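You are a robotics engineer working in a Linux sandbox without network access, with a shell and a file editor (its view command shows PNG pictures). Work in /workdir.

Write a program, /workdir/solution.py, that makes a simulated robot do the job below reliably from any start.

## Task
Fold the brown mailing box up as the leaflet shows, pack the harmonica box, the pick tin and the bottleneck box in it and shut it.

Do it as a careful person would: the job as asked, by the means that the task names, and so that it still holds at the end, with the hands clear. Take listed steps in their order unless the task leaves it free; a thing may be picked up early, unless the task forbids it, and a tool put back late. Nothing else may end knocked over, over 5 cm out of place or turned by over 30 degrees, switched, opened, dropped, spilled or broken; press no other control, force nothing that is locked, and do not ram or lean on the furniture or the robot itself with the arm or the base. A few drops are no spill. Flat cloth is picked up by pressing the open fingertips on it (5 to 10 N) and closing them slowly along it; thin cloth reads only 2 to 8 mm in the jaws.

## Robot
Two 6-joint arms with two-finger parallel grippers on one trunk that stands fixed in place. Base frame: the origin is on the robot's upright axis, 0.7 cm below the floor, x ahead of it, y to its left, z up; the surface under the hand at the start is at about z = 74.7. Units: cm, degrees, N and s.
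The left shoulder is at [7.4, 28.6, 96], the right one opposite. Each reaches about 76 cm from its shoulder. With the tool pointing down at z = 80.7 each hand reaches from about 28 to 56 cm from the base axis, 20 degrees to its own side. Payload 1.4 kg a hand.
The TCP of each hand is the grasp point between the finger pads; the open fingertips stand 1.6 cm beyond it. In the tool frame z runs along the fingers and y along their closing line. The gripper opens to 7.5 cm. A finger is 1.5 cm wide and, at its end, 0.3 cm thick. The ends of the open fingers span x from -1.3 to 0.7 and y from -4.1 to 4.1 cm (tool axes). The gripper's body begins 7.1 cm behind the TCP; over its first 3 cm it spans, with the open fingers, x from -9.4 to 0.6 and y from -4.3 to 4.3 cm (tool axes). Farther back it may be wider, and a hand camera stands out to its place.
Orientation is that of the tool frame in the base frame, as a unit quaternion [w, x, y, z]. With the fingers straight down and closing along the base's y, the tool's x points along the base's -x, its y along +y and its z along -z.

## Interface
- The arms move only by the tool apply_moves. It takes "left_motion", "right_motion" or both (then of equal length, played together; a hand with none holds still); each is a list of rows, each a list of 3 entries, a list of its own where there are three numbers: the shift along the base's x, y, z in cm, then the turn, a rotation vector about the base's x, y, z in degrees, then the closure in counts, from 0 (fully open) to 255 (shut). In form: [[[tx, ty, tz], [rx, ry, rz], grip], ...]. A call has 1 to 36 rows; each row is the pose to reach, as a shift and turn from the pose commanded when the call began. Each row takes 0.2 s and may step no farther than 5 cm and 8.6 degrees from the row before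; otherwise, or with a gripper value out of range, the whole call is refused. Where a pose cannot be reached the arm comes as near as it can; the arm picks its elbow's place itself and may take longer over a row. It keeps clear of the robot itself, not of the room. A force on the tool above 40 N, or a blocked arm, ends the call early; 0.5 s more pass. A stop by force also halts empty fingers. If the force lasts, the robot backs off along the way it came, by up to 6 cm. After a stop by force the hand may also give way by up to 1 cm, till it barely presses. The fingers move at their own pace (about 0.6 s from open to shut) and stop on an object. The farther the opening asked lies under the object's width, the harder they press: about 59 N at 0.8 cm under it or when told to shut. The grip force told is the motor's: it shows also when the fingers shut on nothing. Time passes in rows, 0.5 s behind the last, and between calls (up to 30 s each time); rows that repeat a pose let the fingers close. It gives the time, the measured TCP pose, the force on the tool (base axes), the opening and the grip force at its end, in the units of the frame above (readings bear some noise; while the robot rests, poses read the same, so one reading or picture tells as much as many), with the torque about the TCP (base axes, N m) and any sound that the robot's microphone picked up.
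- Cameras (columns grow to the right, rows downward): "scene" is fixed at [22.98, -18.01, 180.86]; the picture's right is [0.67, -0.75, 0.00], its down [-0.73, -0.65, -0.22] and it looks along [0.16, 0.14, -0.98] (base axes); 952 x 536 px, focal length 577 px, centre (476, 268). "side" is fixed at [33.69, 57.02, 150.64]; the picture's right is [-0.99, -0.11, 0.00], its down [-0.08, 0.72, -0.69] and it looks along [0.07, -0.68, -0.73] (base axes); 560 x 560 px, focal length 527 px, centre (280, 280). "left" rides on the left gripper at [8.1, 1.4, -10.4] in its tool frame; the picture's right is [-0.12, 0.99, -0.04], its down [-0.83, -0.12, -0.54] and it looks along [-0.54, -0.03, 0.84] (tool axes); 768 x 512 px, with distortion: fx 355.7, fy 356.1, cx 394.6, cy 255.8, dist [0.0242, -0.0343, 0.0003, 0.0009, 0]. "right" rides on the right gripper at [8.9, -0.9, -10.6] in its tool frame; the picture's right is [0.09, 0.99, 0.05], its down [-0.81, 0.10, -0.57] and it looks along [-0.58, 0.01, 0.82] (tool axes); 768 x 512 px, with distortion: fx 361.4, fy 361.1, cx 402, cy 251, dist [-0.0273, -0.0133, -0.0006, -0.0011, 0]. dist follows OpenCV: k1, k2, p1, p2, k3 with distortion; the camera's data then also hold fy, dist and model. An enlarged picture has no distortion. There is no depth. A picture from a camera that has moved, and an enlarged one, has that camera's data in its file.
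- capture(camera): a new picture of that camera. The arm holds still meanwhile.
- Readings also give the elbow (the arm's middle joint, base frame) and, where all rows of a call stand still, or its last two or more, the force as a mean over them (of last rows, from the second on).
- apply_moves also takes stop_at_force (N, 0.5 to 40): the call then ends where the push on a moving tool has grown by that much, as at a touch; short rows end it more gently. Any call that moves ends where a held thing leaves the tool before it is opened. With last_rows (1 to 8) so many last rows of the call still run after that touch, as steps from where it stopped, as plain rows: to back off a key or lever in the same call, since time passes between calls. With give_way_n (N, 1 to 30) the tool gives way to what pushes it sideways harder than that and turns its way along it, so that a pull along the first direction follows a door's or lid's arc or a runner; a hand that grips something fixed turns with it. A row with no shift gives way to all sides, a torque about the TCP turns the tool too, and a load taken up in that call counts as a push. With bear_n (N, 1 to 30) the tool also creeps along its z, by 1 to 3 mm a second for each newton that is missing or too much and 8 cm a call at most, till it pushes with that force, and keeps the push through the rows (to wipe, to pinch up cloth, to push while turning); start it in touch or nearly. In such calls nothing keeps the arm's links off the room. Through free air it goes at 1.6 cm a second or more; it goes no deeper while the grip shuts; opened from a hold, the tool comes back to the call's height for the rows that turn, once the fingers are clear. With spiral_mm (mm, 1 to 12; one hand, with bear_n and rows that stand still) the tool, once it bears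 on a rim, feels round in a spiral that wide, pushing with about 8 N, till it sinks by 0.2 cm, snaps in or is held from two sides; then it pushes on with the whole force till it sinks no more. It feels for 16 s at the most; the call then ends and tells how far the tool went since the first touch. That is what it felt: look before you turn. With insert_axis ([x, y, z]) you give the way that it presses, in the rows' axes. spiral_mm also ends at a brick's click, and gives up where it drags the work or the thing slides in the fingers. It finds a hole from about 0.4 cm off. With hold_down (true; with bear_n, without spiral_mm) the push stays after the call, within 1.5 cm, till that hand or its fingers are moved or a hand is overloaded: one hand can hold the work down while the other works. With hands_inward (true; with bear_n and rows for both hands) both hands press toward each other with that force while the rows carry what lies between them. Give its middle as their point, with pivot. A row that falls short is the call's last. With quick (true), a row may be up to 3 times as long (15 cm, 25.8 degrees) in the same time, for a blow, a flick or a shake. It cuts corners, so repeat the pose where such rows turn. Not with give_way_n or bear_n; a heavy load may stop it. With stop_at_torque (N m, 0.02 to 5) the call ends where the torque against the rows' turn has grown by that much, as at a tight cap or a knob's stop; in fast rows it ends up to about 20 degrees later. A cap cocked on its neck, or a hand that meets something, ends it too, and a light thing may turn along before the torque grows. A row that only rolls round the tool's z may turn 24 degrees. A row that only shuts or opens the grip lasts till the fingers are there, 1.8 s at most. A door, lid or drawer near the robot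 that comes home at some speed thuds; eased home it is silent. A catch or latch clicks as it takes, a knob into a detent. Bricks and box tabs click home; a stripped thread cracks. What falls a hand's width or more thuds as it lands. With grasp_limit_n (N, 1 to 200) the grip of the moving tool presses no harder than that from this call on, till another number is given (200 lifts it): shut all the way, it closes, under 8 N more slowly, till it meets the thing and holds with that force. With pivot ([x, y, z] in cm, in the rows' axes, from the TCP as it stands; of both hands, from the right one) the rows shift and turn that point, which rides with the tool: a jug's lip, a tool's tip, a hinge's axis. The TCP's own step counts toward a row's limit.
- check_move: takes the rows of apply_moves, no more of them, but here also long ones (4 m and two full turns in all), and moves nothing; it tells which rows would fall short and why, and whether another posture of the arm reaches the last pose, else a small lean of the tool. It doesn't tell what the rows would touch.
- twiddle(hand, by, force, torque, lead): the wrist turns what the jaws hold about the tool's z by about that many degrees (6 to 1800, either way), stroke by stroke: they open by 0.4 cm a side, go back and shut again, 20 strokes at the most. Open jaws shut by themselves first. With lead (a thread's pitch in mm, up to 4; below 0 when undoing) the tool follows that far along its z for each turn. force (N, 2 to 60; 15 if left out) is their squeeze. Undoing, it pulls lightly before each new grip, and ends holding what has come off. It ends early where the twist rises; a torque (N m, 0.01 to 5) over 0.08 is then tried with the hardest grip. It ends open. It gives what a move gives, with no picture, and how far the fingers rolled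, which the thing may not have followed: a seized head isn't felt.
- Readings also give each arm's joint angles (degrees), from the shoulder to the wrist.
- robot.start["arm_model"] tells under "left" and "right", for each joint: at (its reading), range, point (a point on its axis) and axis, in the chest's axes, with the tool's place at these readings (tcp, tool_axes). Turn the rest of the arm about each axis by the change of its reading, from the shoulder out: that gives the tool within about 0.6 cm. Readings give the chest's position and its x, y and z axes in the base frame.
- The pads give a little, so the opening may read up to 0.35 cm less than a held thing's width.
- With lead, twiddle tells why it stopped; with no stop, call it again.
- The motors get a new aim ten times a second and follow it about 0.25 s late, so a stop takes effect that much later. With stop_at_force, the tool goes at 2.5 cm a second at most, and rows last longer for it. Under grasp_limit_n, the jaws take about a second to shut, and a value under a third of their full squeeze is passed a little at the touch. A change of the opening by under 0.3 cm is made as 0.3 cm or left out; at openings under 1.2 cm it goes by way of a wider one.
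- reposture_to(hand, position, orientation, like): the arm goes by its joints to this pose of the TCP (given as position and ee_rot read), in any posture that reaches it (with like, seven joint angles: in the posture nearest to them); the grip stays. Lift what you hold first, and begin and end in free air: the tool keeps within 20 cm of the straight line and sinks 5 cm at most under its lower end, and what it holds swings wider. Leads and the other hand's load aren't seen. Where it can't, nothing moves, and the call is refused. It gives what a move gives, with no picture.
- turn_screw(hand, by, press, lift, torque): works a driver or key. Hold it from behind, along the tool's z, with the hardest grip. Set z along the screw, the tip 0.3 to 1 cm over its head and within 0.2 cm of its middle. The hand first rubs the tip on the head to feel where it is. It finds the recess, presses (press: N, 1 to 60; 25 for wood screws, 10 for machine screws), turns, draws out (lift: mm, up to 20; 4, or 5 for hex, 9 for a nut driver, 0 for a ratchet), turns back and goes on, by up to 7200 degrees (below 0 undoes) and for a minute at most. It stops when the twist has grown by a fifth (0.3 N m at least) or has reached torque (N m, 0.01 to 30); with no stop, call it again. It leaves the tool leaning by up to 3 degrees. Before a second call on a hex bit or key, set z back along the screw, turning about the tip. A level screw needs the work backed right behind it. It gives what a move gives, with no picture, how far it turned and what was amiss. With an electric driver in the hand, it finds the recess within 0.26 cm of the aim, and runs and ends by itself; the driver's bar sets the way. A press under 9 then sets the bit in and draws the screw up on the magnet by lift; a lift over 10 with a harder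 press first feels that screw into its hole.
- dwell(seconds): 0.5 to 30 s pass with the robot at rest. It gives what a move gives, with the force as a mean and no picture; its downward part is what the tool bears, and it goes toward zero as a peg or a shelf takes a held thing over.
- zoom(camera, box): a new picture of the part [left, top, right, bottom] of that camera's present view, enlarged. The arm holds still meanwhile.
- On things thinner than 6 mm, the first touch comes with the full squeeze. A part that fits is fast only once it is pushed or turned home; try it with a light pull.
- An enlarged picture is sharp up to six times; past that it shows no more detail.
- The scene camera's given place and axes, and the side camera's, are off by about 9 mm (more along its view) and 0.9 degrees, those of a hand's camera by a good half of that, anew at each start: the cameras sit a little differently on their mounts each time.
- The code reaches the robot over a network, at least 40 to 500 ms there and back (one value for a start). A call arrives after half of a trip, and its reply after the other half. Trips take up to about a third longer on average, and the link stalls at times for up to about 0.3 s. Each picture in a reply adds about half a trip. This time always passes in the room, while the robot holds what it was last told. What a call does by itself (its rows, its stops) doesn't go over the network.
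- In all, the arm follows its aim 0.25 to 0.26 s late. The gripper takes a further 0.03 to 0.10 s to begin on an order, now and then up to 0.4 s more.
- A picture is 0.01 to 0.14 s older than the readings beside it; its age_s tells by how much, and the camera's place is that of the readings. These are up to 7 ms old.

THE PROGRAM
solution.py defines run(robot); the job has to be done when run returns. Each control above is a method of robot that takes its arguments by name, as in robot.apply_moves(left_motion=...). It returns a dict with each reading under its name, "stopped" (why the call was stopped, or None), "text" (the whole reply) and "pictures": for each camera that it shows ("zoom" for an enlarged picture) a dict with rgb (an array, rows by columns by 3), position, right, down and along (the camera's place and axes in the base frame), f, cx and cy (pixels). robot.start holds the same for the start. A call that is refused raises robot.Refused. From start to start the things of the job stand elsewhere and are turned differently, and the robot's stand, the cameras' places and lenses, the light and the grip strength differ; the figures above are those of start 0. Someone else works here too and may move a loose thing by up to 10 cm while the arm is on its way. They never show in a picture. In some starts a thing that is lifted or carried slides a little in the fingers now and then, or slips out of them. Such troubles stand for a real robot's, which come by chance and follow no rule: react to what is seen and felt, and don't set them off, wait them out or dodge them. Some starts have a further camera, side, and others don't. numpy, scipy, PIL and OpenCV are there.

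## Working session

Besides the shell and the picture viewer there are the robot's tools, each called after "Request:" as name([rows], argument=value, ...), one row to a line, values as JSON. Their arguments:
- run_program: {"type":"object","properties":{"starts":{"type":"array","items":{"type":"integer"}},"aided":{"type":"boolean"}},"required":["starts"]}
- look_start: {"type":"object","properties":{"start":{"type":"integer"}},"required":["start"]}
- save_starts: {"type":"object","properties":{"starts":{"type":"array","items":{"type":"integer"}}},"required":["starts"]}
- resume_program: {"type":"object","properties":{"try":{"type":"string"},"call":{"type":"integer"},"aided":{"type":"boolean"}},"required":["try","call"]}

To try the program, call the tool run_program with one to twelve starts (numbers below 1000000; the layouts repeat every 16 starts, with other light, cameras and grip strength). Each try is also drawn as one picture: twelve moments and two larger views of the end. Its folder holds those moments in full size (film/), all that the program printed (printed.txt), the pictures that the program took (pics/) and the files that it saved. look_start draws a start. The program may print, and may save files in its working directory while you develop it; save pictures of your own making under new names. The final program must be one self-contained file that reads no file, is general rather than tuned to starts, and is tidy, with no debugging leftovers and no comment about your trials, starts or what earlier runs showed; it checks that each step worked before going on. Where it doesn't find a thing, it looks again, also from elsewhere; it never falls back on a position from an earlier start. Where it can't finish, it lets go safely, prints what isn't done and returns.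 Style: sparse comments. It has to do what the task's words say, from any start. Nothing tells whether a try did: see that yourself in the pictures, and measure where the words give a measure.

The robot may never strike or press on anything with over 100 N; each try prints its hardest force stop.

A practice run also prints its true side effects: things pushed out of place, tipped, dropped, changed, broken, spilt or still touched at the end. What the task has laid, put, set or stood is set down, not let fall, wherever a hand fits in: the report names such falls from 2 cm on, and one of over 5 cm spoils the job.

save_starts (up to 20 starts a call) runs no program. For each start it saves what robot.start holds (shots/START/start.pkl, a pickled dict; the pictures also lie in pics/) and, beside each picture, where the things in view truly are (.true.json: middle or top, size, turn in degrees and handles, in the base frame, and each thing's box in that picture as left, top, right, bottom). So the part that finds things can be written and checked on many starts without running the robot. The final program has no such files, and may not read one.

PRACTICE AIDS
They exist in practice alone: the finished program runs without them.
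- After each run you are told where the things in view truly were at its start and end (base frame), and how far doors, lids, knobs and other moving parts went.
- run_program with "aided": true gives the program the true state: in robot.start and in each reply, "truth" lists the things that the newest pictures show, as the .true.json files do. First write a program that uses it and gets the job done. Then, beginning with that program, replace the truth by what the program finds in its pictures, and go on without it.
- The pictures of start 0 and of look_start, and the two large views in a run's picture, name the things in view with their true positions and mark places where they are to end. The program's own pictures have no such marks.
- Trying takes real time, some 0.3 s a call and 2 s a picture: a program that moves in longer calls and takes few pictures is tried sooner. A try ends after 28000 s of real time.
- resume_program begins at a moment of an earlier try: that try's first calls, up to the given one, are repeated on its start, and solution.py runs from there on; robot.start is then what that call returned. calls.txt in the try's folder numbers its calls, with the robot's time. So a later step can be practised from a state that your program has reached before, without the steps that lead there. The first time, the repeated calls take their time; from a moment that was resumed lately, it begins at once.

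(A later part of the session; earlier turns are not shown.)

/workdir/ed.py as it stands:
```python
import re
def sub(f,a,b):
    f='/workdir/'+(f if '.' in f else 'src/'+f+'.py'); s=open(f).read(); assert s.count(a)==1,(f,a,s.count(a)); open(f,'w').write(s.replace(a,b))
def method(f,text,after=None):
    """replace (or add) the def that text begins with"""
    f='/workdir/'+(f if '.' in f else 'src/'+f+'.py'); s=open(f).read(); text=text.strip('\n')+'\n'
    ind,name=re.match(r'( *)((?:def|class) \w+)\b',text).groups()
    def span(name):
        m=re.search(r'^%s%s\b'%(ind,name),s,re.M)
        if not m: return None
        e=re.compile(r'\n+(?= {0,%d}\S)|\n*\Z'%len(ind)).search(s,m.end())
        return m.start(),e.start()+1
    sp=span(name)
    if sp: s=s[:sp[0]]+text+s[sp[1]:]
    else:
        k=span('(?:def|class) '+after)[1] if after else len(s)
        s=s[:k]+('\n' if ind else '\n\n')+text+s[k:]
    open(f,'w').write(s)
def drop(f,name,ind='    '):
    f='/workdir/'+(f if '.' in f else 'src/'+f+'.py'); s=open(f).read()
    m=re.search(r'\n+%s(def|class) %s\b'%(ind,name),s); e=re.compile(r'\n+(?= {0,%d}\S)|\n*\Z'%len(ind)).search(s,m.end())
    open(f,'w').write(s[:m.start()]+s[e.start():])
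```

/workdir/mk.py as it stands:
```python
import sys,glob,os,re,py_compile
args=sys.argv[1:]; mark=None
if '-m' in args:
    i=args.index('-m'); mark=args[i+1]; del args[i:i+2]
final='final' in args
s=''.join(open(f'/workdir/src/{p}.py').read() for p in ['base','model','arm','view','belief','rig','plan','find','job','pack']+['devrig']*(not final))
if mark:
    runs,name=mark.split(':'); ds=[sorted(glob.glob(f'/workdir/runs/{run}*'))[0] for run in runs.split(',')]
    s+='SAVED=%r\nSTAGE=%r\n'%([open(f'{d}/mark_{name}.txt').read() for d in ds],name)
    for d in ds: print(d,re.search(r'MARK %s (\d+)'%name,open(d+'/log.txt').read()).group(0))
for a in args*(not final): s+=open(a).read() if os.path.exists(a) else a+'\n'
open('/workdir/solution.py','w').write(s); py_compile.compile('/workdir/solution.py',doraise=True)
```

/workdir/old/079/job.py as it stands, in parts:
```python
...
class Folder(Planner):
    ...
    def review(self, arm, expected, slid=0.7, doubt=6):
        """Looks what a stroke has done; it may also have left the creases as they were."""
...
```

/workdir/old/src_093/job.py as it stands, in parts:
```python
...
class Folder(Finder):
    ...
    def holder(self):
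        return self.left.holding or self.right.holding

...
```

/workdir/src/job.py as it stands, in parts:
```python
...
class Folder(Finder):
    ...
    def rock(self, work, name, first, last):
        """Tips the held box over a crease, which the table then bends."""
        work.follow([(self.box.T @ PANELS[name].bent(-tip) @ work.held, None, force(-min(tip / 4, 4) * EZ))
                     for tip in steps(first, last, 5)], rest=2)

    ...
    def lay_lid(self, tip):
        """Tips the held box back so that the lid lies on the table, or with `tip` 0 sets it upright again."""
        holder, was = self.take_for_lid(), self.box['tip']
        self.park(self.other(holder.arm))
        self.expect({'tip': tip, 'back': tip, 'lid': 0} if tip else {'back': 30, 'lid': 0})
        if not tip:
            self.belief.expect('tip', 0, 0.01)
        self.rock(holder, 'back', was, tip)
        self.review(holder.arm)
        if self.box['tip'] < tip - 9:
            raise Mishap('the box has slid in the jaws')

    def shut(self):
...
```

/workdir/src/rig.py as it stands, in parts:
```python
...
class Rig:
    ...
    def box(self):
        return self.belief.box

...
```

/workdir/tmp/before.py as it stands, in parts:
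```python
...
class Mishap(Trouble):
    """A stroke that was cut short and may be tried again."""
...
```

View /workdir/tmp/v.png

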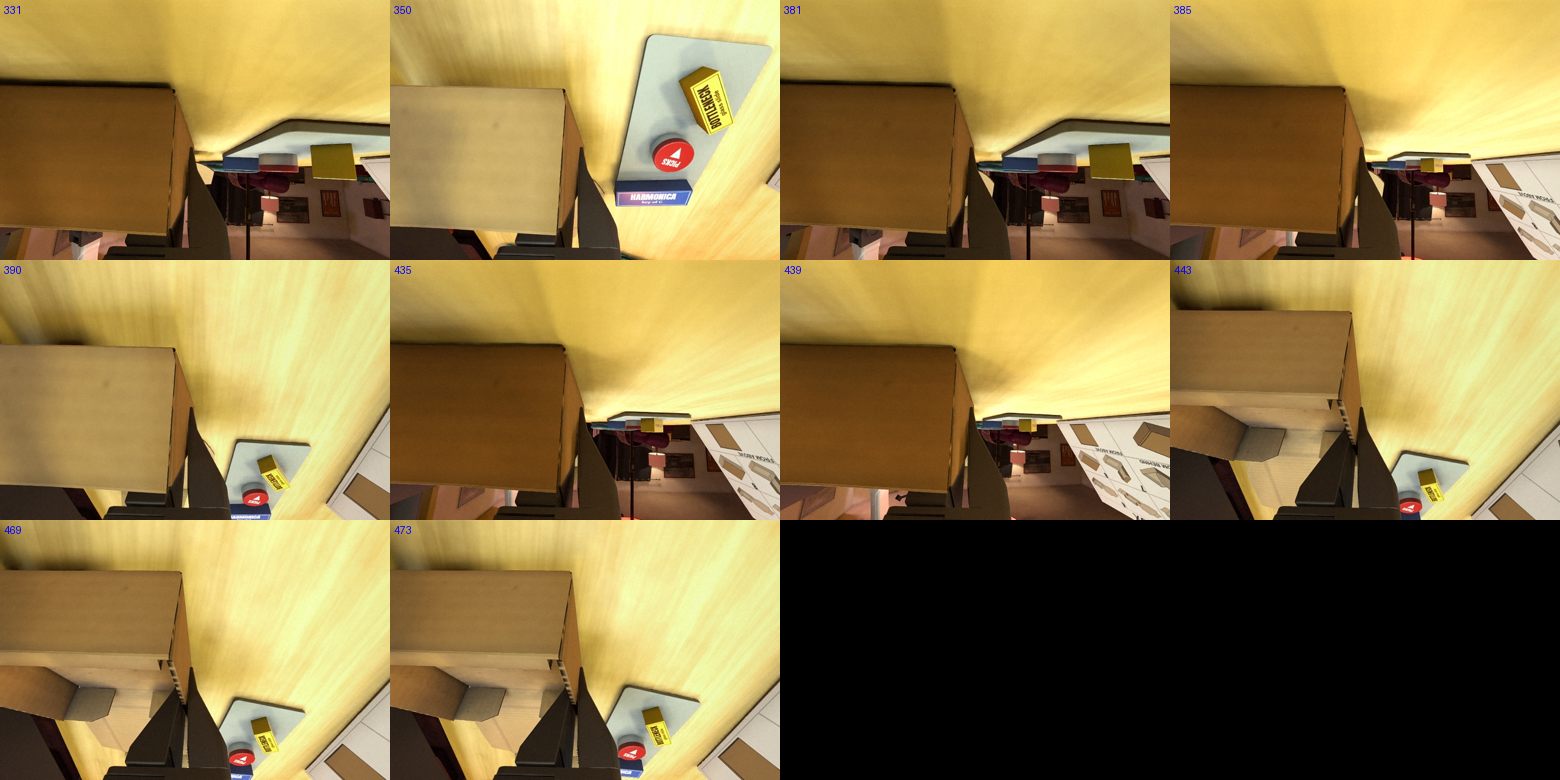

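```bash
cd /workdir && cat > tmp/e.py <<'E'
from ed import *
sub('job',"""        self.rock(holder, 'back', was, tip)
        self.review(holder.arm)
""","""        self.rock(holder, 'back', was, tip)
        self.review(holder.arm)
        if self.box['tip'] < tip - 9:
            raise Mishap('the box has slid in the jaws')
""")
E
grep -q "slid in the jaws" src/job.py || ./py tmp/e.py; grep -n -B3 "slid in the jaws" src/job.py; python3 mk.py NOSIDE=2; grep -h "lay_lid.*tilt" runs/09[35]_*/log.txt | grep -o "tilt[0-9]*" | sort | uniq -c | tr '\n' ' '
```

```text
469-        self.rock(holder, 'back', was, tip)
470-        self.review(holder.arm)
471-        if self.box['tip'] < tip - 9:
472:            raise Mishap('the box has slid in the jaws')
     15 tilt1       1 tilt2       3 tilt45       8 tilt46      48 tilt47 
```

Request:
run_program(starts=[1651,99,115,131,147,163,1702,103,105,107,111,1790], aided=true)

```text
start 1651: the program ran to its end; ended at 1343 s after 665 calls; force stops 0; side effects: none; picture: runs/100_start1651/film.png
truly, at the start (base frame, cm): brown mailing box middle [27.4, 21.3, 73.4], turned -179.0 degrees; harmonica box middle [50.4, -8.1, 75.3], turned 7.0 degrees; brown mailing box inside top [27.4, 21.1, 73.6], turned -179.0 degrees; pick tin middle [50.8, 0.4, 75.4], turned 170.0 degrees; bottleneck box middle [52.4, 7.9, 75.6], turned 130.0 degrees; teal band t-shirt middle [27.7, -44.7, 76.4], its own corners (two of the hem, then the upper outer ends) [[19.8, -45.3, 73.4], [27.0, -44.3, 73.4], [32.8, -54.4, 73.4], [22.0, -37.1, 73.4]], the middle of its top edge [36.1, -46.7, 73.8], 20% lying open; brown mailing box left side middle [38.6, 21.4, 73.4], turned to 0.0 degrees (shut 90.0, open 0.0); brown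 mailing box front wall middle [27.2, 33.0, 73.4], turned to -0.0 degrees (shut 90.0, open 0.0); brown mailing box left front ear middle [38.4, 33.2, 73.4], turned to -0.0 degrees (shut 90.0, open 0.0); brown mailing box wall top middle [27.2, 35.9, 73.4], turned to -0.0 degrees (shut 90.0, open 0.0); brown mailing box back wall middle [27.5, 9.5, 73.4], turned to -0.0 degrees (shut 90.0, open 0.0); brown mailing box left back ear middle [38.7, 9.7, 73.4], turned to 0.0 degrees (shut 90.0, open 0.0); brown mailing box right side middle [16.1, 21.1, 73.4], turned to 0.0 degrees (shut 90.0, open 0.0); brown mailing box inner wall middle [27.1, 38.7, 73.4], turned to 0.0 degrees (shut 90.0, open 0.0); brown mailing box right front ear middle [16.0, 32.9, 73.4], turned to -0.0 degrees (shut 90.0, open 0.0); brown mailing box right back ear middle [16.3, 9.5, 73.4], turned to 0.0 degrees (shut 90.0, open 0.0)
truly, at the end (base frame, cm): brown mailing box middle [33.1, 5.3, 73.4], turned -180.0 degrees; harmonica box middle [28.9, 5.2, 74.7], turned 91.0 degrees; brown mailing box inside top [33.1, 5.1, 73.6], turned -180.0 degrees; pick tin middle [35.4, 1.4, 74.7], turned -132.0 degrees; bottleneck box middle [35.5, 8.4, 75.0], turned 89.0 degrees; teal band t-shirt middle [27.7, -44.7, 76.4], its own corners (two of the hem, then the upper outer ends) [[19.8, -45.3, 73.4], [27.0, -44.3, 73.4], [32.8, -54.4, 73.4], [22.0, -37.1, 73.4]], the middle of its top edge [36.1, -46.7, 73.8], 20% lying open; folded teal t-shirt middle [53.8, -47.1, 76.2]; folded teal t-shirt middle [53.6, -46.3, 74.2]
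truly, parts that move: brown mailing box left side turns from 90 (shut) to 0 (open) degrees: 0 at the start, 0 to 142.1 on the way, 89.5 at the end; brown mailing box front wall turns from 90 (shut) to 0 (open) degrees: -0 at the start, -0 to 93.8 on the way, 89.5 at the end; brown mailing box left front ear turns from 90 (shut) to 0 (open) degrees: -0 at the start, -16.5 to 130.3 on the way, 89.6 at the end; brown mailing box wall top turns from 90 (shut) to 0 (open) degrees: -0 at the start, -0 to 97.3 on the way, 80.8 at the end; brown mailing box back wall turns from 90 (shut) to 0 (open) degrees: -0 at the start, -2.5 to 90.5 on the way, 88.9 at the end; brown mailing box left back ear turns from 90 (shut) to 0 (open) degrees: 0 at the start, -16.4 to 152 on the way, 89.5 at the end; brown mailing box right side turns from 90 (shut) to 0 (open) degrees: 0 at the start, 0 to 134.5 on the way, 89.6 at the end; brown mailing box inner wall turns from 90 (shut) to 0 (open) degrees: 0 at the start, 0 to 108.9 on the way, 98.3 at the end

start 99: the program ran to its end; ended at 1519 s after 660 calls; force stops 0; side effects: none; picture: runs/100_start99/film.png
truly, at the start (base frame, cm): brown mailing box middle [27.4, 21.3, 73.4], turned -179.0 degrees; harmonica box middle [50.4, -8.1, 75.3], turned 7.0 degrees; brown mailing box inside top [27.4, 21.1, 73.6], turned -179.0 degrees; pick tin middle [50.8, 0.4, 75.4], turned 170.0 degrees; bottleneck box middle [52.4, 7.9, 75.6], turned 130.0 degrees; teal band t-shirt middle [27.7, -44.7, 76.4], its own corners (two of the hem, then the upper outer ends) [[19.8, -45.3, 73.4], [27.0, -44.3, 73.4], [32.8, -54.4, 73.4], [22.0, -37.1, 73.4]], the middle of its top edge [36.1, -46.7, 73.8], 20% lying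 open; brown mailing box left side middle [38.6, 21.4, 73.4], turned to 0.0 degrees (shut 90.0, open 0.0); folded teal t-shirt middle [53.8, -47.1, 76.2]; brown mailing box front wall middle [27.2, 33.0, 73.4], turned to -0.0 degrees (shut 90.0, open 0.0); folded teal t-shirt middle [53.6, -46.3, 74.2]; brown mailing box left front ear middle [38.4, 33.2, 73.4], turned to -0.0 degrees (shut 90.0, open 0.0); brown mailing box wall top middle [27.2, 35.9, 73.4], turned to -0.0 degrees (shut 90.0, open 0.0); brown mailing box back wall middle [27.5, 9.5, 73.4], turned to -0.0 degrees (shut 90.0, open 0.0); brown mailing box left back ear middle [38.7, 9.7, 73.4], turned to 0.0 degrees (shut 90.0, open 0.0); brown mailing box inner wall middle [27.1, 38.7, 73.4], turned to 0.0 degrees (shut 90.0, open 0.0); brown mailing box right side middle [16.1, 21.1, 73.4], turned to 0.0 degrees (shut 90.0, open 0.0)
truly, at the end (base frame, cm): brown mailing box middle [33.7, -2.8, 73.4], turned -1.0 degrees; harmonica box middle [37.7, -3.0, 74.7], turned 89.0 degrees; brown mailing box inside top [33.7, -2.7, 73.6], turned -1.0 degrees; pick tin middle [31.2, 1.2, 74.7], turned 139.0 degrees; bottleneck box middle [30.6, -5.7, 75.0], turned 90.0 degrees; teal band t-shirt middle [27.7, -44.7, 76.4], its own corners (two of the hem, then the upper outer ends) [[19.8, -45.3, 73.4], [27.0, -44.3, 73.4], [32.8, -54.4, 73.4], [22.0, -37.1, 73.4]], the middle of its top edge [36.1, -46.7, 73.8], 20% lying open; folded teal t-shirt middle [53.8, -47.1, 76.2]; folded teal t-shirt middle [53.6, -46.3, 74.2]
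truly, parts that move: brown mailing box left side turns from 90 (shut) to 0 (open) degrees: 0 at the start, 0 to 142 on the way, 89.6 at the end; brown mailing box front wall turns from 90 (shut) to 0 (open) degrees: -0 at the start, -0 to 94 on the way, 89.5 at the end; brown mailing box left front ear turns from 90 (shut) to 0 (open) degrees: -0 at the start, -16.5 to 131.1 on the way, 89.6 at the end; brown mailing box wall top turns from 90 (shut) to 0 (open) degrees: -0 at the start, -0 to 97.1 on the way, 80.2 at the end; brown mailing box back wall turns from 90 (shut) to 0 (open) degrees: -0 at the start, -2.5 to 90.5 on the way, 87.7 at the end; brown mailing box left back ear turns from 90 (shut) to 0 (open) degrees: 0 at the start, -16.4 to 151.4 on the way, 89.9 at the end; brown mailing box inner wall turns from 90 (shut) to 0 (open) degrees: 0 at the start, 0 to 107.3 on the way, 98.9 at the end; brown mailing box right side turns from 90 (shut) to 0 (open) degrees: 0 at the start, 0 to 135.5 on the way, 89.6 at the end

start 115: the program ran to its end; ended at 1200 s after 559 calls; force stops 0; side effects: none; picture: runs/100_start115/film.png
truly, at the start (base frame, cm): brown mailing box middle [27.4, 21.3, 73.4], turned -179.0 degrees; harmonica box middle [50.4, -8.1, 75.3], turned 7.0 degrees; brown mailing box inside top [27.4, 21.1, 73.6], turned -179.0 degrees; pick tin middle [50.8, 0.4, 75.4], turned 170.0 degrees; bottleneck box middle [52.4, 7.9, 75.6], turned 130.0 degrees; brown mailing box lid flap middle [27.8, -12.4, 73.4], turned to 0.0 degrees (shut 90.0, open 0.0); brown mailing box lid middle [27.7, -1.7, 73.4], turned to 0.0 degrees (shut 90.0, open 0.0); brown mailing box right lid wing middle [17.5, -2.1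, 73.4], turned to 0.0 degrees (shut 90.0, open 0.0); brown mailing box left lid wing middle [37.9, -1.9, 73.4], turned to 0.0 degrees (shut 90.0, open 0.0); brown mailing box back wall middle [27.5, 9.5, 73.4], turned to -0.0 degrees (shut 90.0, open 0.0); brown mailing box left side middle [38.6, 21.4, 73.4], turned to 0.0 degrees (shut 90.0, open 0.0); brown mailing box right side middle [16.1, 21.1, 73.4], turned to 0.0 degrees (shut 90.0, open 0.0); brown mailing box front wall middle [27.2, 33.0, 73.4], turned to -0.0 degrees (shut 90.0, open 0.0); brown mailing box left back ear middle [38.7, 9.7, 73.4], turned to 0.0 degrees (shut 90.0, open 0.0); brown mailing box right back ear middle [16.3, 9.5, 73.4], turned to 0.0 degrees (shut 90.0, open 0.0); brown mailing box wall top middle [27.2, 35.9, 73.4], turned to -0.0 degrees (shut 90.0, open 0.0)
truly, at the end (base frame, cm): brown mailing box middle [34.8, -11.3, 73.4], turned 12.0 degrees; harmonica box middle [33.5, -7.5, 74.7], turned 11.0 degrees; brown mailing box inside top [34.7, -11.2, 73.6], turned 12.0 degrees; pick tin middle [31.3, -14.0, 74.7], turned 119.0 degrees; bottleneck box middle [38.0, -13.3, 75.0], turned 102.0 degrees; teal band t-shirt middle [27.7, -44.7, 76.4], its own corners (two of the hem, then the upper outer ends) [[19.8, -45.3, 73.4], [27.0, -44.3, 73.4], [32.8, -54.4, 73.4], [22.0, -37.1, 73.4]], the middle of its top edge [36.1, -46.7, 73.8], 20% lying open; brown mailing box left front ear middle [31.0, -21.2, 76.0], turned to 89.6 degrees (shut 90.0, open 0.0); folded teal t-shirt middle [53.8, -47.1, 76.2]; brown mailing box wall top middle [36.6, -20.0, 78.6], turned to 79.8 degrees (shut 90.0, open 0.0); folded teal t-shirt middle [53.6, -46.3, 74.2]
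truly, parts that move: brown mailing box lid flap turns from 90 (shut) to 0 (open) degrees: 0 at the start, 0 to 106.8 on the way, 85.3 at the end; brown mailing box lid turns from 90 (shut) to 0 (open) degrees: 0 at the start, -2 to 94.5 on the way, 94.5 at the end; brown mailing box right lid wing turns from 90 (shut) to 0 (open) degrees: 0 at the start, 0 to 157 on the way, 92.8 at the end; brown mailing box left lid wing turns from 90 (shut) to 0 (open) degrees: 0 at the start, 0 to 154 on the way, 91 at the end; brown mailing box back wall turns from 90 (shut) to 0 (open) degrees: -0 at the start, -2.5 to 90.5 on the way, 87.7 at the end; brown mailing box left side turns from 90 (shut) to 0 (open) degrees: 0 at the start, 0 to 141.1 on the way, 89.6 at the end; brown mailing box right side turns from 90 (shut) to 0 (open) degrees: 0 at the start, 0 to 137.2 on the way, 89.6 at the end; brown mailing box front wall turns from 90 (shut) to 0 (open) degrees: -0 at the start, -0 to 93.8 on the way, 89.5 at the end

start 131: the program ran to its end; ended at 1090 s after 614 calls; force stops 0; side effects: none; picture: runs/100_start131/film.png
truly, at the start (base frame, cm): brown mailing box middle [27.4, 21.3, 73.4], turned -179.0 degrees; harmonica box middle [50.4, -8.1, 75.3], turned 7.0 degrees; brown mailing box inside top [27.4, 21.1, 73.6], turned -179.0 degrees; pick tin middle [50.8, 0.4, 75.4], turned 170.0 degrees; bottleneck box middle [52.4, 7.9, 75.6], turned 130.0 degrees; brown mailing box left side middle [38.6, 21.4, 73.4], turned to 0.0 degrees (shut 90.0, open 0.0); brown mailing box left back ear middle [38.7, 9.7, 73.4], turned to 0.0 degrees (shut 90.0, open 0.0); brown mailing box lid flap middle [27.8, -12.4, 73.4], turned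 to 0.0 degrees (shut 90.0, open 0.0); brown mailing box left front ear middle [38.4, 33.2, 73.4], turned to -0.0 degrees (shut 90.0, open 0.0); brown mailing box back wall middle [27.5, 9.5, 73.4], turned to -0.0 degrees (shut 90.0, open 0.0); brown mailing box front wall middle [27.2, 33.0, 73.4], turned to -0.0 degrees (shut 90.0, open 0.0); brown mailing box lid middle [27.7, -1.7, 73.4], turned to 0.0 degrees (shut 90.0, open 0.0); brown mailing box left lid wing middle [37.9, -1.9, 73.4], turned to 0.0 degrees (shut 90.0, open 0.0); brown mailing box wall top middle [27.2, 35.9, 73.4], turned to -0.0 degrees (shut 90.0, open 0.0); brown mailing box right side middle [16.1, 21.1, 73.4], turned to 0.0 degrees (shut 90.0, open 0.0); brown mailing box inner wall middle [27.1, 38.7, 73.4], turned to 0.0 degrees (shut 90.0, open 0.0)
truly, at the end (base frame, cm): brown mailing box middle [32.8, 3.0, 73.4], turned -176.0 degrees; harmonica box middle [28.6, 2.2, 74.7], turned 94.0 degrees; brown mailing box inside top [32.8, 2.8, 73.6], turned -176.0 degrees; pick tin middle [35.5, -0.9, 74.7], turned -126.0 degrees; bottleneck box middle [35.1, 6.2, 75.0], turned 94.0 degrees; teal band t-shirt middle [27.7, -44.7, 76.5], its own corners (two of the hem, then the upper outer ends) [[19.8, -45.3, 73.4], [27.0, -44.3, 73.4], [32.8, -54.4, 73.4], [22.0, -37.1, 73.4]], the middle of its top edge [36.1, -46.7, 73.8], 20% lying open; folded teal t-shirt middle [53.8, -47.1, 76.2]; folded teal t-shirt middle [53.6, -46.3, 74.2]
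truly, parts that move: brown mailing box left side turns from 90 (shut) to 0 (open) degrees: 0 at the start, 0 to 141.7 on the way, 89.6 at the end; brown mailing box left back ear turns from 90 (shut) to 0 (open) degrees: 0 at the start, -14.8 to 151.7 on the way, 89.9 at the end; brown mailing box lid flap turns from 90 (shut) to 0 (open) degrees: 0 at the start, 0 to 107 on the way, 85.3 at the end; brown mailing box left front ear turns from 90 (shut) to 0 (open) degrees: -0 at the start, -14.8 to 131 on the way, 89.6 at the end; brown mailing box back wall turns from 90 (shut) to 0 (open) degrees: -0 at the start, -3.2 to 90.5 on the way, 87.7 at the end; brown mailing box front wall turns from 90 (shut) to 0 (open) degrees: -0 at the start, -0 to 93.7 on the way, 89.5 at the end; brown mailing box lid turns from 90 (shut) to 0 (open) degrees: 0 at the start, -2.2 to 94.5 on the way, 94.5 at the end; brown mailing box left lid wing turns from 90 (shut) to 0 (open) degrees: 0 at the start, 0 to 153.3 on the way, 90.6 at the end

start 147: the program ran to its end; ended at 991 s after 525 calls; force stops 0; side effects: none; picture: runs/100_start147/film.png
truly, at the start (base frame, cm): brown mailing box middle [27.4, 21.3, 73.4], turned -179.0 degrees; harmonica box middle [50.4, -8.1, 75.3], turned 7.0 degrees; brown mailing box inside top [27.4, 21.1, 73.6], turned -179.0 degrees; pick tin middle [50.8, 0.4, 75.4], turned 170.0 degrees; bottleneck box middle [52.4, 7.9, 75.6], turned 130.0 degrees; brown mailing box lid flap middle [27.8, -12.4, 73.4], turned to 0.0 degrees (shut 90.0, open 0.0); brown mailing box left lid wing middle [37.9, -1.9, 73.4], turned to 0.0 degrees (shut 90.0, open 0.0); brown mailing box lid middle [27.7, -1.7, 73.4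], turned to 0.0 degrees (shut 90.0, open 0.0); brown mailing box left side middle [38.6, 21.4, 73.4], turned to 0.0 degrees (shut 90.0, open 0.0); brown mailing box front wall middle [27.2, 33.0, 73.4], turned to -0.0 degrees (shut 90.0, open 0.0); brown mailing box left front ear middle [38.4, 33.2, 73.4], turned to -0.0 degrees (shut 90.0, open 0.0); brown mailing box wall top middle [27.2, 35.9, 73.4], turned to -0.0 degrees (shut 90.0, open 0.0); brown mailing box right lid wing middle [17.5, -2.1, 73.4], turned to 0.0 degrees (shut 90.0, open 0.0); brown mailing box inner wall middle [27.1, 38.7, 73.4], turned to 0.0 degrees (shut 90.0, open 0.0); brown mailing box right side middle [16.1, 21.1, 73.4], turned to 0.0 degrees (shut 90.0, open 0.0); brown mailing box back wall middle [27.5, 9.5, 73.4], turned to -0.0 degrees (shut 90.0, open 0.0)
truly, at the end (base frame, cm): brown mailing box middle [32.9, 2.7, 73.4], turned -175.0 degrees; harmonica box middle [28.4, 1.9, 74.7], turned 96.0 degrees; brown mailing box inside top [32.9, 2.5, 73.6], turned -175.0 degrees; pick tin middle [35.6, -1.1, 74.7], turned -125.0 degrees; bottleneck box middle [35.1, 6.1, 75.0], turned 96.0 degrees; teal band t-shirt middle [27.7, -44.7, 76.4], its own corners (two of the hem, then the upper outer ends) [[19.8, -45.3, 73.4], [27.0, -44.3, 73.4], [32.8, -54.4, 73.4], [22.0, -37.1, 73.4]], the middle of its top edge [36.1, -46.7, 73.8], 20% lying open; folded teal t-shirt middle [53.8, -47.1, 76.2]; folded teal t-shirt middle [53.6, -46.3, 74.2]
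truly, parts that move: brown mailing box lid flap turns from 90 (shut) to 0 (open) degrees: 0 at the start, 0 to 107.6 on the way, 85.3 at the end; brown mailing box left lid wing turns from 90 (shut) to 0 (open) degrees: 0 at the start, 0 to 154.7 on the way, 91.6 at the end; brown mailing box lid turns from 90 (shut) to 0 (open) degrees: 0 at the start, -1.1 to 94.5 on the way, 94.5 at the end; brown mailing box left side turns from 90 (shut) to 0 (open) degrees: 0 at the start, 0 to 143 on the way, 89.6 at the end; brown mailing box front wall turns from 90 (shut) to 0 (open) degrees: -0 at the start, -0 to 93.6 on the way, 89.5 at the end; brown mailing box left front ear turns from 90 (shut) to 0 (open) degrees: -0 at the start, -19.1 to 130.9 on the way, 89.6 at the end; brown mailing box wall top turns from 90 (shut) to 0 (open) degrees: -0 at the start, -0 to 97.1 on the way, 80.2 at the end; brown mailing box right lid wing turns from 90 (shut) to 0 (open) degrees: 0 at the start, 0 to 143.1 on the way, 88 at the end

start 163: the program ran to its end; ended at 1140 s after 597 calls; force stops 0; side effects: none; picture: runs/100_start163/film.png
truly, at the start (base frame, cm): brown mailing box middle [27.4, 21.3, 73.4], turned -179.0 degrees; harmonica box middle [50.4, -8.1, 75.3], turned 7.0 degrees; brown mailing box inside top [27.4, 21.1, 73.6], turned -179.0 degrees; pick tin middle [50.8, 0.4, 75.4], turned 170.0 degrees; bottleneck box middle [52.4, 7.9, 75.6], turned 130.0 degrees; brown mailing box lid flap middle [27.8, -12.4, 73.4], turned to 0.0 degrees (shut 90.0, open 0.0); brown mailing box lid middle [27.7, -1.7, 73.4], turned to 0.0 degrees (shut 90.0, open 0.0); brown mailing box left lid wing middle [37.9, -1.9, 73.4], turned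 to 0.0 degrees (shut 90.0, open 0.0); brown mailing box front wall middle [27.2, 33.0, 73.4], turned to -0.0 degrees (shut 90.0, open 0.0); brown mailing box right lid wing middle [17.5, -2.1, 73.4], turned to 0.0 degrees (shut 90.0, open 0.0); brown mailing box left side middle [38.6, 21.4, 73.4], turned to 0.0 degrees (shut 90.0, open 0.0); brown mailing box wall top middle [27.2, 35.9, 73.4], turned to -0.0 degrees (shut 90.0, open 0.0); brown mailing box left front ear middle [38.4, 33.2, 73.4], turned to -0.0 degrees (shut 90.0, open 0.0); brown mailing box back wall middle [27.5, 9.5, 73.4], turned to -0.0 degrees (shut 90.0, open 0.0); brown mailing box inner wall middle [27.1, 38.7, 73.4], turned to 0.0 degrees (shut 90.0, open 0.0); brown mailing box left back ear middle [38.7, 9.7, 73.4], turned to 0.0 degrees (shut 90.0, open 0.0)
truly, at the end (base frame, cm): brown mailing box middle [33.7, 5.6, 73.4], turned 179.0 degrees; harmonica box middle [29.3, 5.3, 74.7], turned 89.0 degrees; brown mailing box inside top [33.7, 5.4, 73.6], turned 179.0 degrees; pick tin middle [35.7, 1.6, 74.7], turned -132.0 degrees; bottleneck box middle [36.1, 8.7, 75.0], turned 88.0 degrees; teal band t-shirt middle [27.7, -44.7, 76.4], its own corners (two of the hem, then the upper outer ends) [[19.8, -45.3, 73.4], [27.0, -44.3, 73.4], [32.8, -54.4, 73.4], [22.0, -37.1, 73.4]], the middle of its top edge [36.1, -46.7, 73.8], 20% lying open; folded teal t-shirt middle [53.8, -47.1, 76.2]; folded teal t-shirt middle [53.6, -46.3, 74.2]
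truly, parts that move: brown mailing box lid flap turns from 90 (shut) to 0 (open) degrees: 0 at the start, 0 to 106.8 on the way, 85.3 at the end; brown mailing box lid turns from 90 (shut) to 0 (open) degrees: 0 at the start, -1 to 94.5 on the way, 94.5 at the end; brown mailing box left lid wing turns from 90 (shut) to 0 (open) degrees: 0 at the start, 0 to 159.2 on the way, 94.2 at the end; brown mailing box front wall turns from 90 (shut) to 0 (open) degrees: -0 at the start, -0.1 to 93.8 on the way, 89.5 at the end; brown mailing box right lid wing turns from 90 (shut) to 0 (open) degrees: 0 at the start, 0 to 149.5 on the way, 88.8 at the end; brown mailing box left side turns from 90 (shut) to 0 (open) degrees: 0 at the start, 0 to 143.1 on the way, 90.1 at the end; brown mailing box wall top turns from 90 (shut) to 0 (open) degrees: -0 at the start, -0 to 97.1 on the way, 79.6 at the end; brown mailing box left front ear turns from 90 (shut) to 0 (open) degrees: -0 at the start, -19.3 to 130.7 on the way, 89.6 at the end

start 1702: the program ran to its end; ended at 1147 s after 596 calls; force stops 0; side effects: none; picture: runs/100_start1702/film.png
truly, at the start (base frame, cm): brown mailing box middle [41.5, 11.0, 75.0], turned 147.0 degrees; harmonica box middle [71.6, -26.1, 77.0], turned -93.0 degrees; brown mailing box inside top [41.4, 10.8, 75.1], turned 147.0 degrees; pick tin middle [65.5, -30.9, 76.9], turned -159.0 degrees; bottleneck box middle [57.6, -28.3, 77.2], turned -118.0 degrees; teal band t-shirt middle [32.2, -49.1, 78.0], its own corners (two of the hem, then the upper outer ends) [[24.3, -48.6, 75.0], [31.6, -48.7, 75.0], [36.0, -59.5, 74.9], [27.7, -40.8, 74.9]], the middle of its top edge [40.3, -52.3, 75.3], 20%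 lying open; brown mailing box right back ear middle [25.8, 7.4, 75.0], turned to 0.0 degrees (shut 90.0, open 0.0); brown mailing box right side middle [32.2, 17.2, 75.0], turned to 0.0 degrees (shut 90.0, open 0.0); brown mailing box back wall middle [35.1, 1.2, 75.0], turned to -0.0 degrees (shut 90.0, open 0.0); brown mailing box right lid wing middle [20.2, -2.8, 75.0], turned to 0.0 degrees (shut 90.0, open 0.0); brown mailing box lid middle [28.9, -8.2, 75.0], turned to -0.0 degrees (shut 90.0, open 0.0); brown mailing box left back ear middle [44.5, -4.9, 75.0], turned to 0.0 degrees (shut 90.0, open 0.0); brown mailing box right front ear middle [38.6, 27.0, 75.0], turned to -0.0 degrees (shut 90.0, open 0.0); brown mailing box left lid wing middle [37.2, -14.1, 75.0], turned to 0.0 degrees (shut 90.0, open 0.0); brown mailing box left side middle [50.9, 4.8, 75.0], turned to -0.0 degrees (shut 90.0, open 0.0); brown mailing box lid flap middle [23.0, -17.1, 75.0], turned to 0.0 degrees (shut 90.0, open 0.0)
truly, at the end (base frame, cm): brown mailing box middle [39.2, 3.6, 75.0], turned 173.0 degrees; harmonica box middle [39.3, -0.7, 76.3], turned 173.0 degrees; brown mailing box inside top [39.2, 3.4, 75.1], turned 173.0 degrees; pick tin middle [35.7, 6.4, 76.3], turned 165.0 degrees; bottleneck box middle [42.9, 5.6, 76.6], turned 174.0 degrees; teal band t-shirt middle [32.3, -49.0, 77.9], its own corners (two of the hem, then the upper outer ends) [[24.3, -48.6, 75.0], [31.6, -48.7, 75.0], [36.0, -59.5, 74.9], [27.7, -40.8, 74.9]], the middle of its top edge [40.3, -52.3, 75.3], 20% lying open
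truly, parts that move: brown mailing box right back ear turns from 90 (shut) to 0 (open) degrees: 0 at the start, -20.4 to 150.9 on the way, 90 at the end; brown mailing box right side turns from 90 (shut) to 0 (open) degrees: 0 at the start, 0 to 143.5 on the way, 89.6 at the end; brown mailing box back wall turns from 90 (shut) to 0 (open) degrees: -0 at the start, -2.5 to 90.5 on the way, 87.9 at the end; brown mailing box right lid wing turns from 90 (shut) to 0 (open) degrees: 0 at the start, 0 to 155 on the way, 91.7 at the end; brown mailing box lid turns from 90 (shut) to 0 (open) degrees: -0 at the start, -1.6 to 94.2 on the way, 94.2 at the end; brown mailing box left back ear turns from 90 (shut) to 0 (open) degrees: 0 at the start, -27.6 to 151.5 on the way, 89.5 at the end; brown mailing box right front ear turns from 90 (shut) to 0 (open) degrees: -0 at the start, -20.4 to 130.9 on the way, 89.6 at the end; brown mailing box left lid wing turns from 90 (shut) to 0 (open) degrees: 0 at the start, 0 to 158.9 on the way, 94 at the end

start 103: the program ran to its end; ended at 1027 s after 556 calls; force stops 0; side effects: none; picture: runs/100_start103/film.png
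truly, at the start (base frame, cm): brown mailing box middle [36.7, 19.4, 73.7], turned 170.0 degrees; harmonica box middle [66.9, 11.5, 75.8], turned 157.0 degrees; brown mailing box inside top [36.7, 19.2, 73.9], turned 170.0 degrees; pick tin middle [66.4, 4.9, 75.6], turned 166.0 degrees; bottleneck box middle [61.2, -2.2, 76.0], turned 83.0 degrees; teal band t-shirt middle [32.4, -41.2, 76.7], its own corners (two of the hem, then the upper outer ends) [[24.5, -41.4, 73.7], [31.7, -40.8, 73.7], [37.0, -51.3, 73.7], [27.2, -33.4, 73.7]], the middle of its top edge [40.7, -43.8, 74.1], 20% lying open; brown mailing box right side middle [25.6, 21.2, 73.7], turned to 0.0 degrees (shut 90.0, open 0.0); folded teal t-shirt middle [58.6, -48.2, 76.5]; folded teal t-shirt middle [58.1, -47.5, 74.5]; brown mailing box right back ear middle [23.7, 9.7, 73.7], turned to 0.0 degrees (shut 90.0, open 0.0); brown mailing box back wall middle [34.7, 7.8, 73.7], turned to -0.0 degrees (shut 90.0, open 0.0); brown mailing box right front ear middle [27.6, 32.8, 73.7], turned to -0.0 degrees (shut 90.0, open 0.0); brown mailing box front wall middle [38.7, 30.9, 73.7], turned to -0.0 degrees (shut 90.0, open 0.0); brown mailing box wall top middle [39.1, 33.8, 73.7], turned to -0.0 degrees (shut 90.0, open 0.0); brown mailing box left side middle [47.8, 17.5, 73.7], turned to 0.0 degrees (shut 90.0, open 0.0); brown mailing box inner wall middle [39.6, 36.6, 73.7], turned to 0.0 degrees (shut 90.0, open 0.0)
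truly, at the end (base frame, cm): brown mailing box middle [40.9, 6.3, 73.7], turned 178.0 degrees; harmonica box middle [40.9, 1.6, 75.2], turned 177.0 degrees; brown mailing box inside top [40.9, 6.1, 73.9], turned 178.0 degrees; pick tin middle [44.7, 8.7, 75.0], turned 134.0 degrees; bottleneck box middle [38.1, 8.9, 75.4], turned -1.0 degrees; teal band t-shirt middle [32.4, -41.3, 76.8], its own corners (two of the hem, then the upper outer ends) [[24.5, -41.4, 73.7], [31.7, -40.8, 73.7], [37.0, -51.3, 73.7], [27.2, -33.4, 73.7]], the middle of its top edge [40.7, -43.8, 74.1], 20% lying open
truly, parts that move: brown mailing box right side turns from 90 (shut) to 0 (open) degrees: 0 at the start, 0 to 139.3 on the way, 89.6 at the end; brown mailing box right back ear turns from 90 (shut) to 0 (open) degrees: 0 at the start, -9.7 to 151.5 on the way, 89.8 at the end; brown mailing box back wall turns from 90 (shut) to 0 (open) degrees: -0 at the start, -3.1 to 90.5 on the way, 87.7 at the end; brown mailing box right front ear turns from 90 (shut) to 0 (open) degrees: -0 at the start, -9.7 to 131 on the way, 89.6 at the end; brown mailing box front wall turns from 90 (shut) to 0 (open) degrees: -0 at the start, -0 to 93.2 on the way, 89.5 at the end; brown mailing box wall top turns from 90 (shut) to 0 (open) degrees: -0 at the start, -0 to 97.4 on the way, 80.1 at the end; brown mailing box left side turns from 90 (shut) to 0 (open) degrees: 0 at the start, 0 to 146.6 on the way, 89.7 at the end; brown mailing box inner wall turns from 90 (shut) to 0 (open) degrees: 0 at the start, 0 to 110.2 on the way, 99 at the end

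start 105: the program ran to its end; ended at 1108 s after 552 calls; force stops 1, the hardest at 40 N; side effects: none; picture: runs/100_start105/film.png
truly, at the start (base frame, cm): brown mailing box middle [39.7, 15.1, 75.1], turned -166.0 degrees; harmonica box middle [67.7, 13.6, 77.0], turned -152.0 degrees; brown mailing box inside top [39.7, 15.0, 75.2], turned -166.0 degrees; pick tin middle [67.9, 7.5, 77.0], turned -119.0 degrees; bottleneck box middle [65.2, -0.6, 77.2], turned -57.0 degrees; brown mailing box right back ear middle [31.6, 1.1, 75.1], turned to 0.0 degrees (shut 90.0, open 0.0); brown mailing box right lid wing middle [35.3, -9.9, 75.1], turned to 0.0 degrees (shut 90.0, open 0.0); brown mailing box wall top middle [36.2, 29.3, 75.1], turned to -0.0 degrees (shut 90.0, open 0.0); brown mailing box front wall middle [36.9, 26.5, 75.1], turned to -0.0 degrees (shut 90.0, open 0.0); brown mailing box inner wall middle [35.6, 32.1, 75.1], turned to 0.0 degrees (shut 90.0, open 0.0); brown mailing box right side middle [28.8, 12.5, 75.1], turned to 0.0 degrees (shut 90.0, open 0.0); brown mailing box back wall middle [42.5, 3.7, 75.1], turned to -0.0 degrees (shut 90.0, open 0.0); brown mailing box right front ear middle [26.0, 23.9, 75.1], turned to -0.0 degrees (shut 90.0, open 0.0); brown mailing box lid middle [45.1, -7.1, 75.1], turned to 0.0 degrees (shut 90.0, open 0.0); brown mailing box left front ear middle [47.8, 29.2, 75.1], turned to -0.0 degrees (shut 90.0, open 0.0); brown mailing box lid flap middle [47.7, -17.6, 75.1], turned to 0.0 degrees (shut 90.0, open 0.0)
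truly, at the end (base frame, cm): brown mailing box middle [41.7, 3.1, 75.1], turned -176.0 degrees; harmonica box middle [42.8, -0.9, 76.4], turned -176.0 degrees; brown mailing box inside top [41.8, 3.0, 75.2], turned -176.0 degrees; pick tin middle [38.0, 5.2, 76.4], turned -87.0 degrees; bottleneck box middle [45.4, 6.3, 76.6], turned 3.0 degrees; teal band t-shirt middle [43.8, -44.0, 77.8], its own corners (two of the hem, then the upper outer ends) [[35.1, -45.8, 75.1], [42.5, -45.0, 75.0], [48.5, -55.0, 75.0], [37.5, -37.8, 75.0]], the middle of its top edge [51.8, -47.3, 75.4], 20% lying open
truly, parts that move: brown mailing box right back ear turns from 90 (shut) to 0 (open) degrees: 0 at the start, -8.7 to 151 on the way, 89.8 at the end; brown mailing box right lid wing turns from 90 (shut) to 0 (open) degrees: 0 at the start, 0 to 145.5 on the way, 88 at the end; brown mailing box wall top turns from 90 (shut) to 0 (open) degrees: -0 at the start, -0.1 to 97.3 on the way, 81.6 at the end; brown mailing box front wall turns from 90 (shut) to 0 (open) degrees: -0 at the start, -0 to 93.5 on the way, 89.5 at the end; brown mailing box inner wall turns from 90 (shut) to 0 (open) degrees: 0 at the start, 0 to 106.7 on the way, 97.5 at the end; brown mailing box right side turns from 90 (shut) to 0 (open) degrees: 0 at the start, 0 to 138.8 on the way, 89.6 at the end; brown mailing box back wall turns from 90 (shut) to 0 (open) degrees: -0 at the start, -2.4 to 90.5 on the way, 87.7 at the end; brown mailing box right front ear turns from 90 (shut) to 0 (open) degrees: -0 at the start, -8.7 to 130.7 on the way, 89.6 at the end

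start 107: the program ran to its end; ended at 1064 s after 597 calls; force stops 0; side effects: none; picture: runs/100_start107/film.png
truly, at the start (base frame, cm): brown mailing box middle [25.0, 19.3, 74.4], turned -179.0 degrees; harmonica box middle [56.7, 9.6, 76.5], turned 158.0 degrees; brown mailing box inside top [25.0, 19.1, 74.5], turned -179.0 degrees; pick tin middle [55.8, 4.0, 76.3], turned -140.0 degrees; bottleneck box middle [52.3, -3.9, 76.8], turned 149.0 degrees; teal band t-shirt middle [31.3, -43.9, 77.4], its own corners (two of the hem, then the upper outer ends) [[23.5, -45.3, 74.4], [30.6, -43.6, 74.4], [37.4, -53.1, 74.4], [25.0, -36.9, 74.4]], the middle of its top edge [39.9, -45.1, 74.7], 20% lying open; brown mailing box left front ear middle [35.9, 31.3, 74.4], turned to -0.0 degrees (shut 90.0, open 0.0); brown mailing box wall top middle [24.6, 33.9, 74.4], turned to -0.0 degrees (shut 90.0, open 0.0); brown mailing box front wall middle [24.7, 31.0, 74.4], turned to -0.0 degrees (shut 90.0, open 0.0); brown mailing box inner wall middle [24.6, 36.7, 74.4], turned to 0.0 degrees (shut 90.0, open 0.0); brown mailing box left side middle [36.2, 19.6, 74.4], turned to 0.0 degrees (shut 90.0, open 0.0); brown mailing box right front ear middle [13.5, 30.8, 74.4], turned to -0.0 degrees (shut 90.0, open 0.0); folded teal t-shirt middle [56.8, -41.1, 77.2]; brown mailing box left back ear middle [36.5, 7.9, 74.4], turned to 0.0 degrees (shut 90.0, open 0.0); folded teal t-shirt middle [56.0, -41.3, 75.2]; brown mailing box right side middle [13.8, 19.0, 74.4], turned to 0.0 degrees (shut 90.0, open 0.0)
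truly, at the end (base frame, cm): brown mailing box middle [38.1, 2.5, 74.4], turned 177.0 degrees; harmonica box middle [37.9, -1.8, 75.9], turned 177.0 degrees; brown mailing box inside top [38.1, 2.3, 74.5], turned 177.0 degrees; pick tin middle [41.9, 4.8, 75.7], turned -172.0 degrees; bottleneck box middle [35.1, 5.3, 76.1], turned 176.0 degrees; teal band t-shirt middle [31.3, -43.9, 77.4], its own corners (two of the hem, then the upper outer ends) [[23.5, -45.3, 74.4], [30.6, -43.6, 74.4], [37.4, -53.1, 74.4], [25.0, -36.9, 74.4]], the middle of its top edge [39.9, -45.1, 74.7], 20% lying open
truly, parts that move: brown mailing box left front ear turns from 90 (shut) to 0 (open) degrees: -0 at the start, -17.1 to 131.1 on the way, 89.6 at the end; brown mailing box wall top turns from 90 (shut) to 0 (open) degrees: -0 at the start, -0 to 98 on the way, 80 at the end; brown mailing box front wall turns from 90 (shut) to 0 (open) degrees: -0 at the start, -0.1 to 93.5 on the way, 89.5 at the end; brown mailing box inner wall turns from 90 (shut) to 0 (open) degrees: 0 at the start, 0 to 107 on the way, 99.1 at the end; brown mailing box left side turns from 90 (shut) to 0 (open) degrees: 0 at the start, 0 to 142.3 on the way, 89.6 at the end; brown mailing box right front ear turns from 90 (shut) to 0 (open) degrees: -0 at the start, -13.8 to 131.1 on the way, 89.6 at the end; brown mailing box left back ear turns from 90 (shut) to 0 (open) degrees: 0 at the start, -17 to 152 on the way, 89.8 at the end; brown mailing box right side turns from 90 (shut) to 0 (open) degrees: 0 at the start, 0 to 141.2 on the way, 89.6 at the end

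start 111: the program ran to its end; ended at 1067 s after 515 calls; force stops 0; side effects: none; picture: runs/100_start111/film.png
truly, at the start (base frame, cm): brown mailing box middle [28.7, 8.4, 74.3], turned 176.0 degrees; harmonica box middle [53.8, -2.1, 76.3], turned -169.0 degrees; brown mailing box inside top [28.7, 8.2, 74.4], turned 176.0 degrees; pick tin middle [56.7, -7.8, 76.2], turned -61.0 degrees; bottleneck box middle [57.7, -16.8, 76.6], turned 84.0 degrees; brown mailing box left lid wing middle [37.2, -15.5, 74.3], turned to 0.0 degrees (shut 90.0, open 0.0); brown mailing box left front ear middle [40.7, 19.3, 74.3], turned to -0.0 degrees (shut 90.0, open 0.0); brown mailing box front wall middle [29.5, 20.1, 74.3], turned to -0.0 degrees (shut 90.0, open 0.0); brown mailing box wall top middle [29.7, 23.0, 74.3], turned to -0.0 degrees (shut 90.0, open 0.0); brown mailing box lid middle [27.1, -14.5, 74.3], turned to 0.0 degrees (shut 90.0, open 0.0); brown mailing box inner wall middle [29.9, 25.8, 74.3], turned to 0.0 degrees (shut 90.0, open 0.0); brown mailing box left side middle [39.9, 7.6, 74.3], turned to 0.0 degrees (shut 90.0, open 0.0); brown mailing box lid flap middle [26.3, -25.2, 74.3], turned to 0.0 degrees (shut 90.0, open 0.0); brown mailing box left back ear middle [39.1, -4.0, 74.3], turned to 0.0 degrees (shut 90.0, open 0.0); brown mailing box back wall middle [27.9, -3.3, 74.3], turned to -0.0 degrees (shut 90.0, open 0.0); brown mailing box right front ear middle [18.4, 20.9, 74.3], turned to -0.0 degrees (shut 90.0, open 0.0)
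truly, at the end (base frame, cm): brown mailing box middle [36.6, 2.3, 74.3], turned -180.0 degrees; harmonica box middle [32.0, 1.9, 75.7], turned -90.0 degrees; brown mailing box inside top [36.6, 2.1, 74.4], turned -180.0 degrees; pick tin middle [38.7, 6.5, 75.6], turned -149.0 degrees; bottleneck box middle [39.0, -0.8, 76.0], turned 92.0 degrees; teal band t-shirt middle [28.4, -49.9, 77.3], its own corners (two of the hem, then the upper outer ends) [[20.5, -50.4, 74.3], [27.7, -49.5, 74.3], [33.4, -59.7, 74.2], [22.9, -42.2, 74.2]], the middle of its top edge [36.8, -52.1, 74.6], 20% lying open; folded teal t-shirt middle [54.2, -58.8, 77.1]; folded teal t-shirt middle [53.6, -58.2, 75.1]
truly, parts that move: brown mailing box left lid wing turns from 90 (shut) to 0 (open) degrees: 0 at the start, 0 to 161.6 on the way, 95.5 at the end; brown mailing box left front ear turns from 90 (shut) to 0 (open) degrees: -0 at the start, -19.6 to 130.7 on the way, 89.6 at the end; brown mailing box front wall turns from 90 (shut) to 0 (open) degrees: -0 at the start, -0.1 to 93.5 on the way, 89.5 at the end; brown mailing box wall top turns from 90 (shut) to 0 (open) degrees: -0 at the start, -0 to 96.9 on the way, 79.8 at the end; brown mailing box lid turns from 90 (shut) to 0 (open) degrees: 0 at the start, -1.6 to 94.5 on the way, 94.5 at the end; brown mailing box inner wall turns from 90 (shut) to 0 (open) degrees: 0 at the start, 0 to 108.4 on the way, 99.3 at the end; brown mailing box left side turns from 90 (shut) to 0 (open) degrees: 0 at the start, 0 to 143.2 on the way, 89.6 at the end; brown mailing box lid flap turns from 90 (shut) to 0 (open) degrees: 0 at the start, 0 to 105.7 on the way, 85.3 at the end

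start 1790: the program ran to its end; ended at 1324 s after 546 calls; force stops 1, the hardest at 40 N; side effects: none; picture: runs/100_start1790/film.png
truly, at the start (base frame, cm): brown mailing box middle [41.0, 12.0, 74.0], turned 137.0 degrees; harmonica box middle [60.7, -1.0, 76.1], turned 42.0 degrees; brown mailing box inside top [40.9, 11.9, 74.2], turned 137.0 degrees; pick tin middle [64.0, -6.7, 75.9], turned -154.0 degrees; bottleneck box middle [70.3, -10.8, 76.3], turned -91.0 degrees; teal band t-shirt middle [43.1, -50.0, 77.0], its own corners (two of the hem, then the upper outer ends) [[35.3, -51.2, 74.0], [42.4, -49.7, 74.0], [49.0, -59.3, 74.0], [37.0, -42.9, 74.0]], the middle of its top edge [51.7, -51.5, 74.4], 20% lying open; brown mailing box right side middle [32.9, 19.7, 74.0], turned to 0.0 degrees (shut 90.0, open 0.0); brown mailing box right back ear middle [24.9, 11.2, 74.0], turned to 0.0 degrees (shut 90.0, open 0.0); brown mailing box back wall middle [33.0, 3.5, 74.0], turned to -0.0 degrees (shut 90.0, open 0.0); brown mailing box right front ear middle [41.0, 28.3, 74.0], turned to -0.0 degrees (shut 90.0, open 0.0); brown mailing box right lid wing middle [17.6, 2.1, 74.0], turned to 0.0 degrees (shut 90.0, open 0.0); brown mailing box front wall middle [49.1, 20.5, 74.0], turned to -0.0 degrees (shut 90.0, open 0.0); brown mailing box lid middle [25.3, -4.6, 74.0], turned to -0.0 degrees (shut 90.0, open 0.0); brown mailing box wall top middle [51.1, 22.6, 74.0], turned to -0.0 degrees (shut 90.0, open 0.0); brown mailing box left side middle [49.2, 4.3, 74.0], turned to -0.0 degrees (shut 90.0, open 0.0); brown mailing box left back ear middle [41.1, -4.2, 74.0], turned to 0.0 degrees (shut 90.0, open 0.0)
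truly, at the end (base frame, cm): brown mailing box middle [35.8, 5.4, 74.0], turned 173.0 degrees; harmonica box middle [35.7, 1.0, 75.5], turned -6.0 degrees; brown mailing box inside top [35.8, 5.3, 74.2], turned 173.0 degrees; pick tin middle [32.2, 8.7, 75.2], turned -72.0 degrees; bottleneck box middle [40.2, 7.7, 75.6], turned 174.0 degrees; teal band t-shirt middle [43.1, -50.0, 77.0], its own corners (two of the hem, then the upper outer ends) [[35.3, -51.2, 74.0], [42.4, -49.7, 74.0], [49.0, -59.3, 74.0], [37.0, -42.9, 74.0]], the middle of its top edge [51.7, -51.5, 74.4], 20% lying open
truly, parts that move: brown mailing box right side turns from 90 (shut) to 0 (open) degrees: 0 at the start, 0 to 140.4 on the way, 89.6 at the end; brown mailing box right back ear turns from 90 (shut) to 0 (open) degrees: 0 at the start, -12.1 to 150.3 on the way, 89.9 at the end; brown mailing box back wall turns from 90 (shut) to 0 (open) degrees: -0 at the start, -2.5 to 90.5 on the way, 87.7 at the end; brown mailing box right front ear turns from 90 (shut) to 0 (open) degrees: -0 at the start, -12.1 to 131.3 on the way, 89.6 at the end; brown mailing box right lid wing turns from 90 (shut) to 0 (open) degrees: 0 at the start, 0 to 149.1 on the way, 88.6 at the end; brown mailing box front wall turns from 90 (shut) to 0 (open) degrees: -0 at the start, -0 to 93.2 on the way, 89.5 at the end; brown mailing box lid turns from 90 (shut) to 0 (open) degrees: -0 at the start, -1.6 to 94.5 on the way, 94.5 at the end; brown mailing box wall top turns from 90 (shut) to 0 (open) degrees: -0 at the start, -0 to 97.5 on the way, 81.1 at the end
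```

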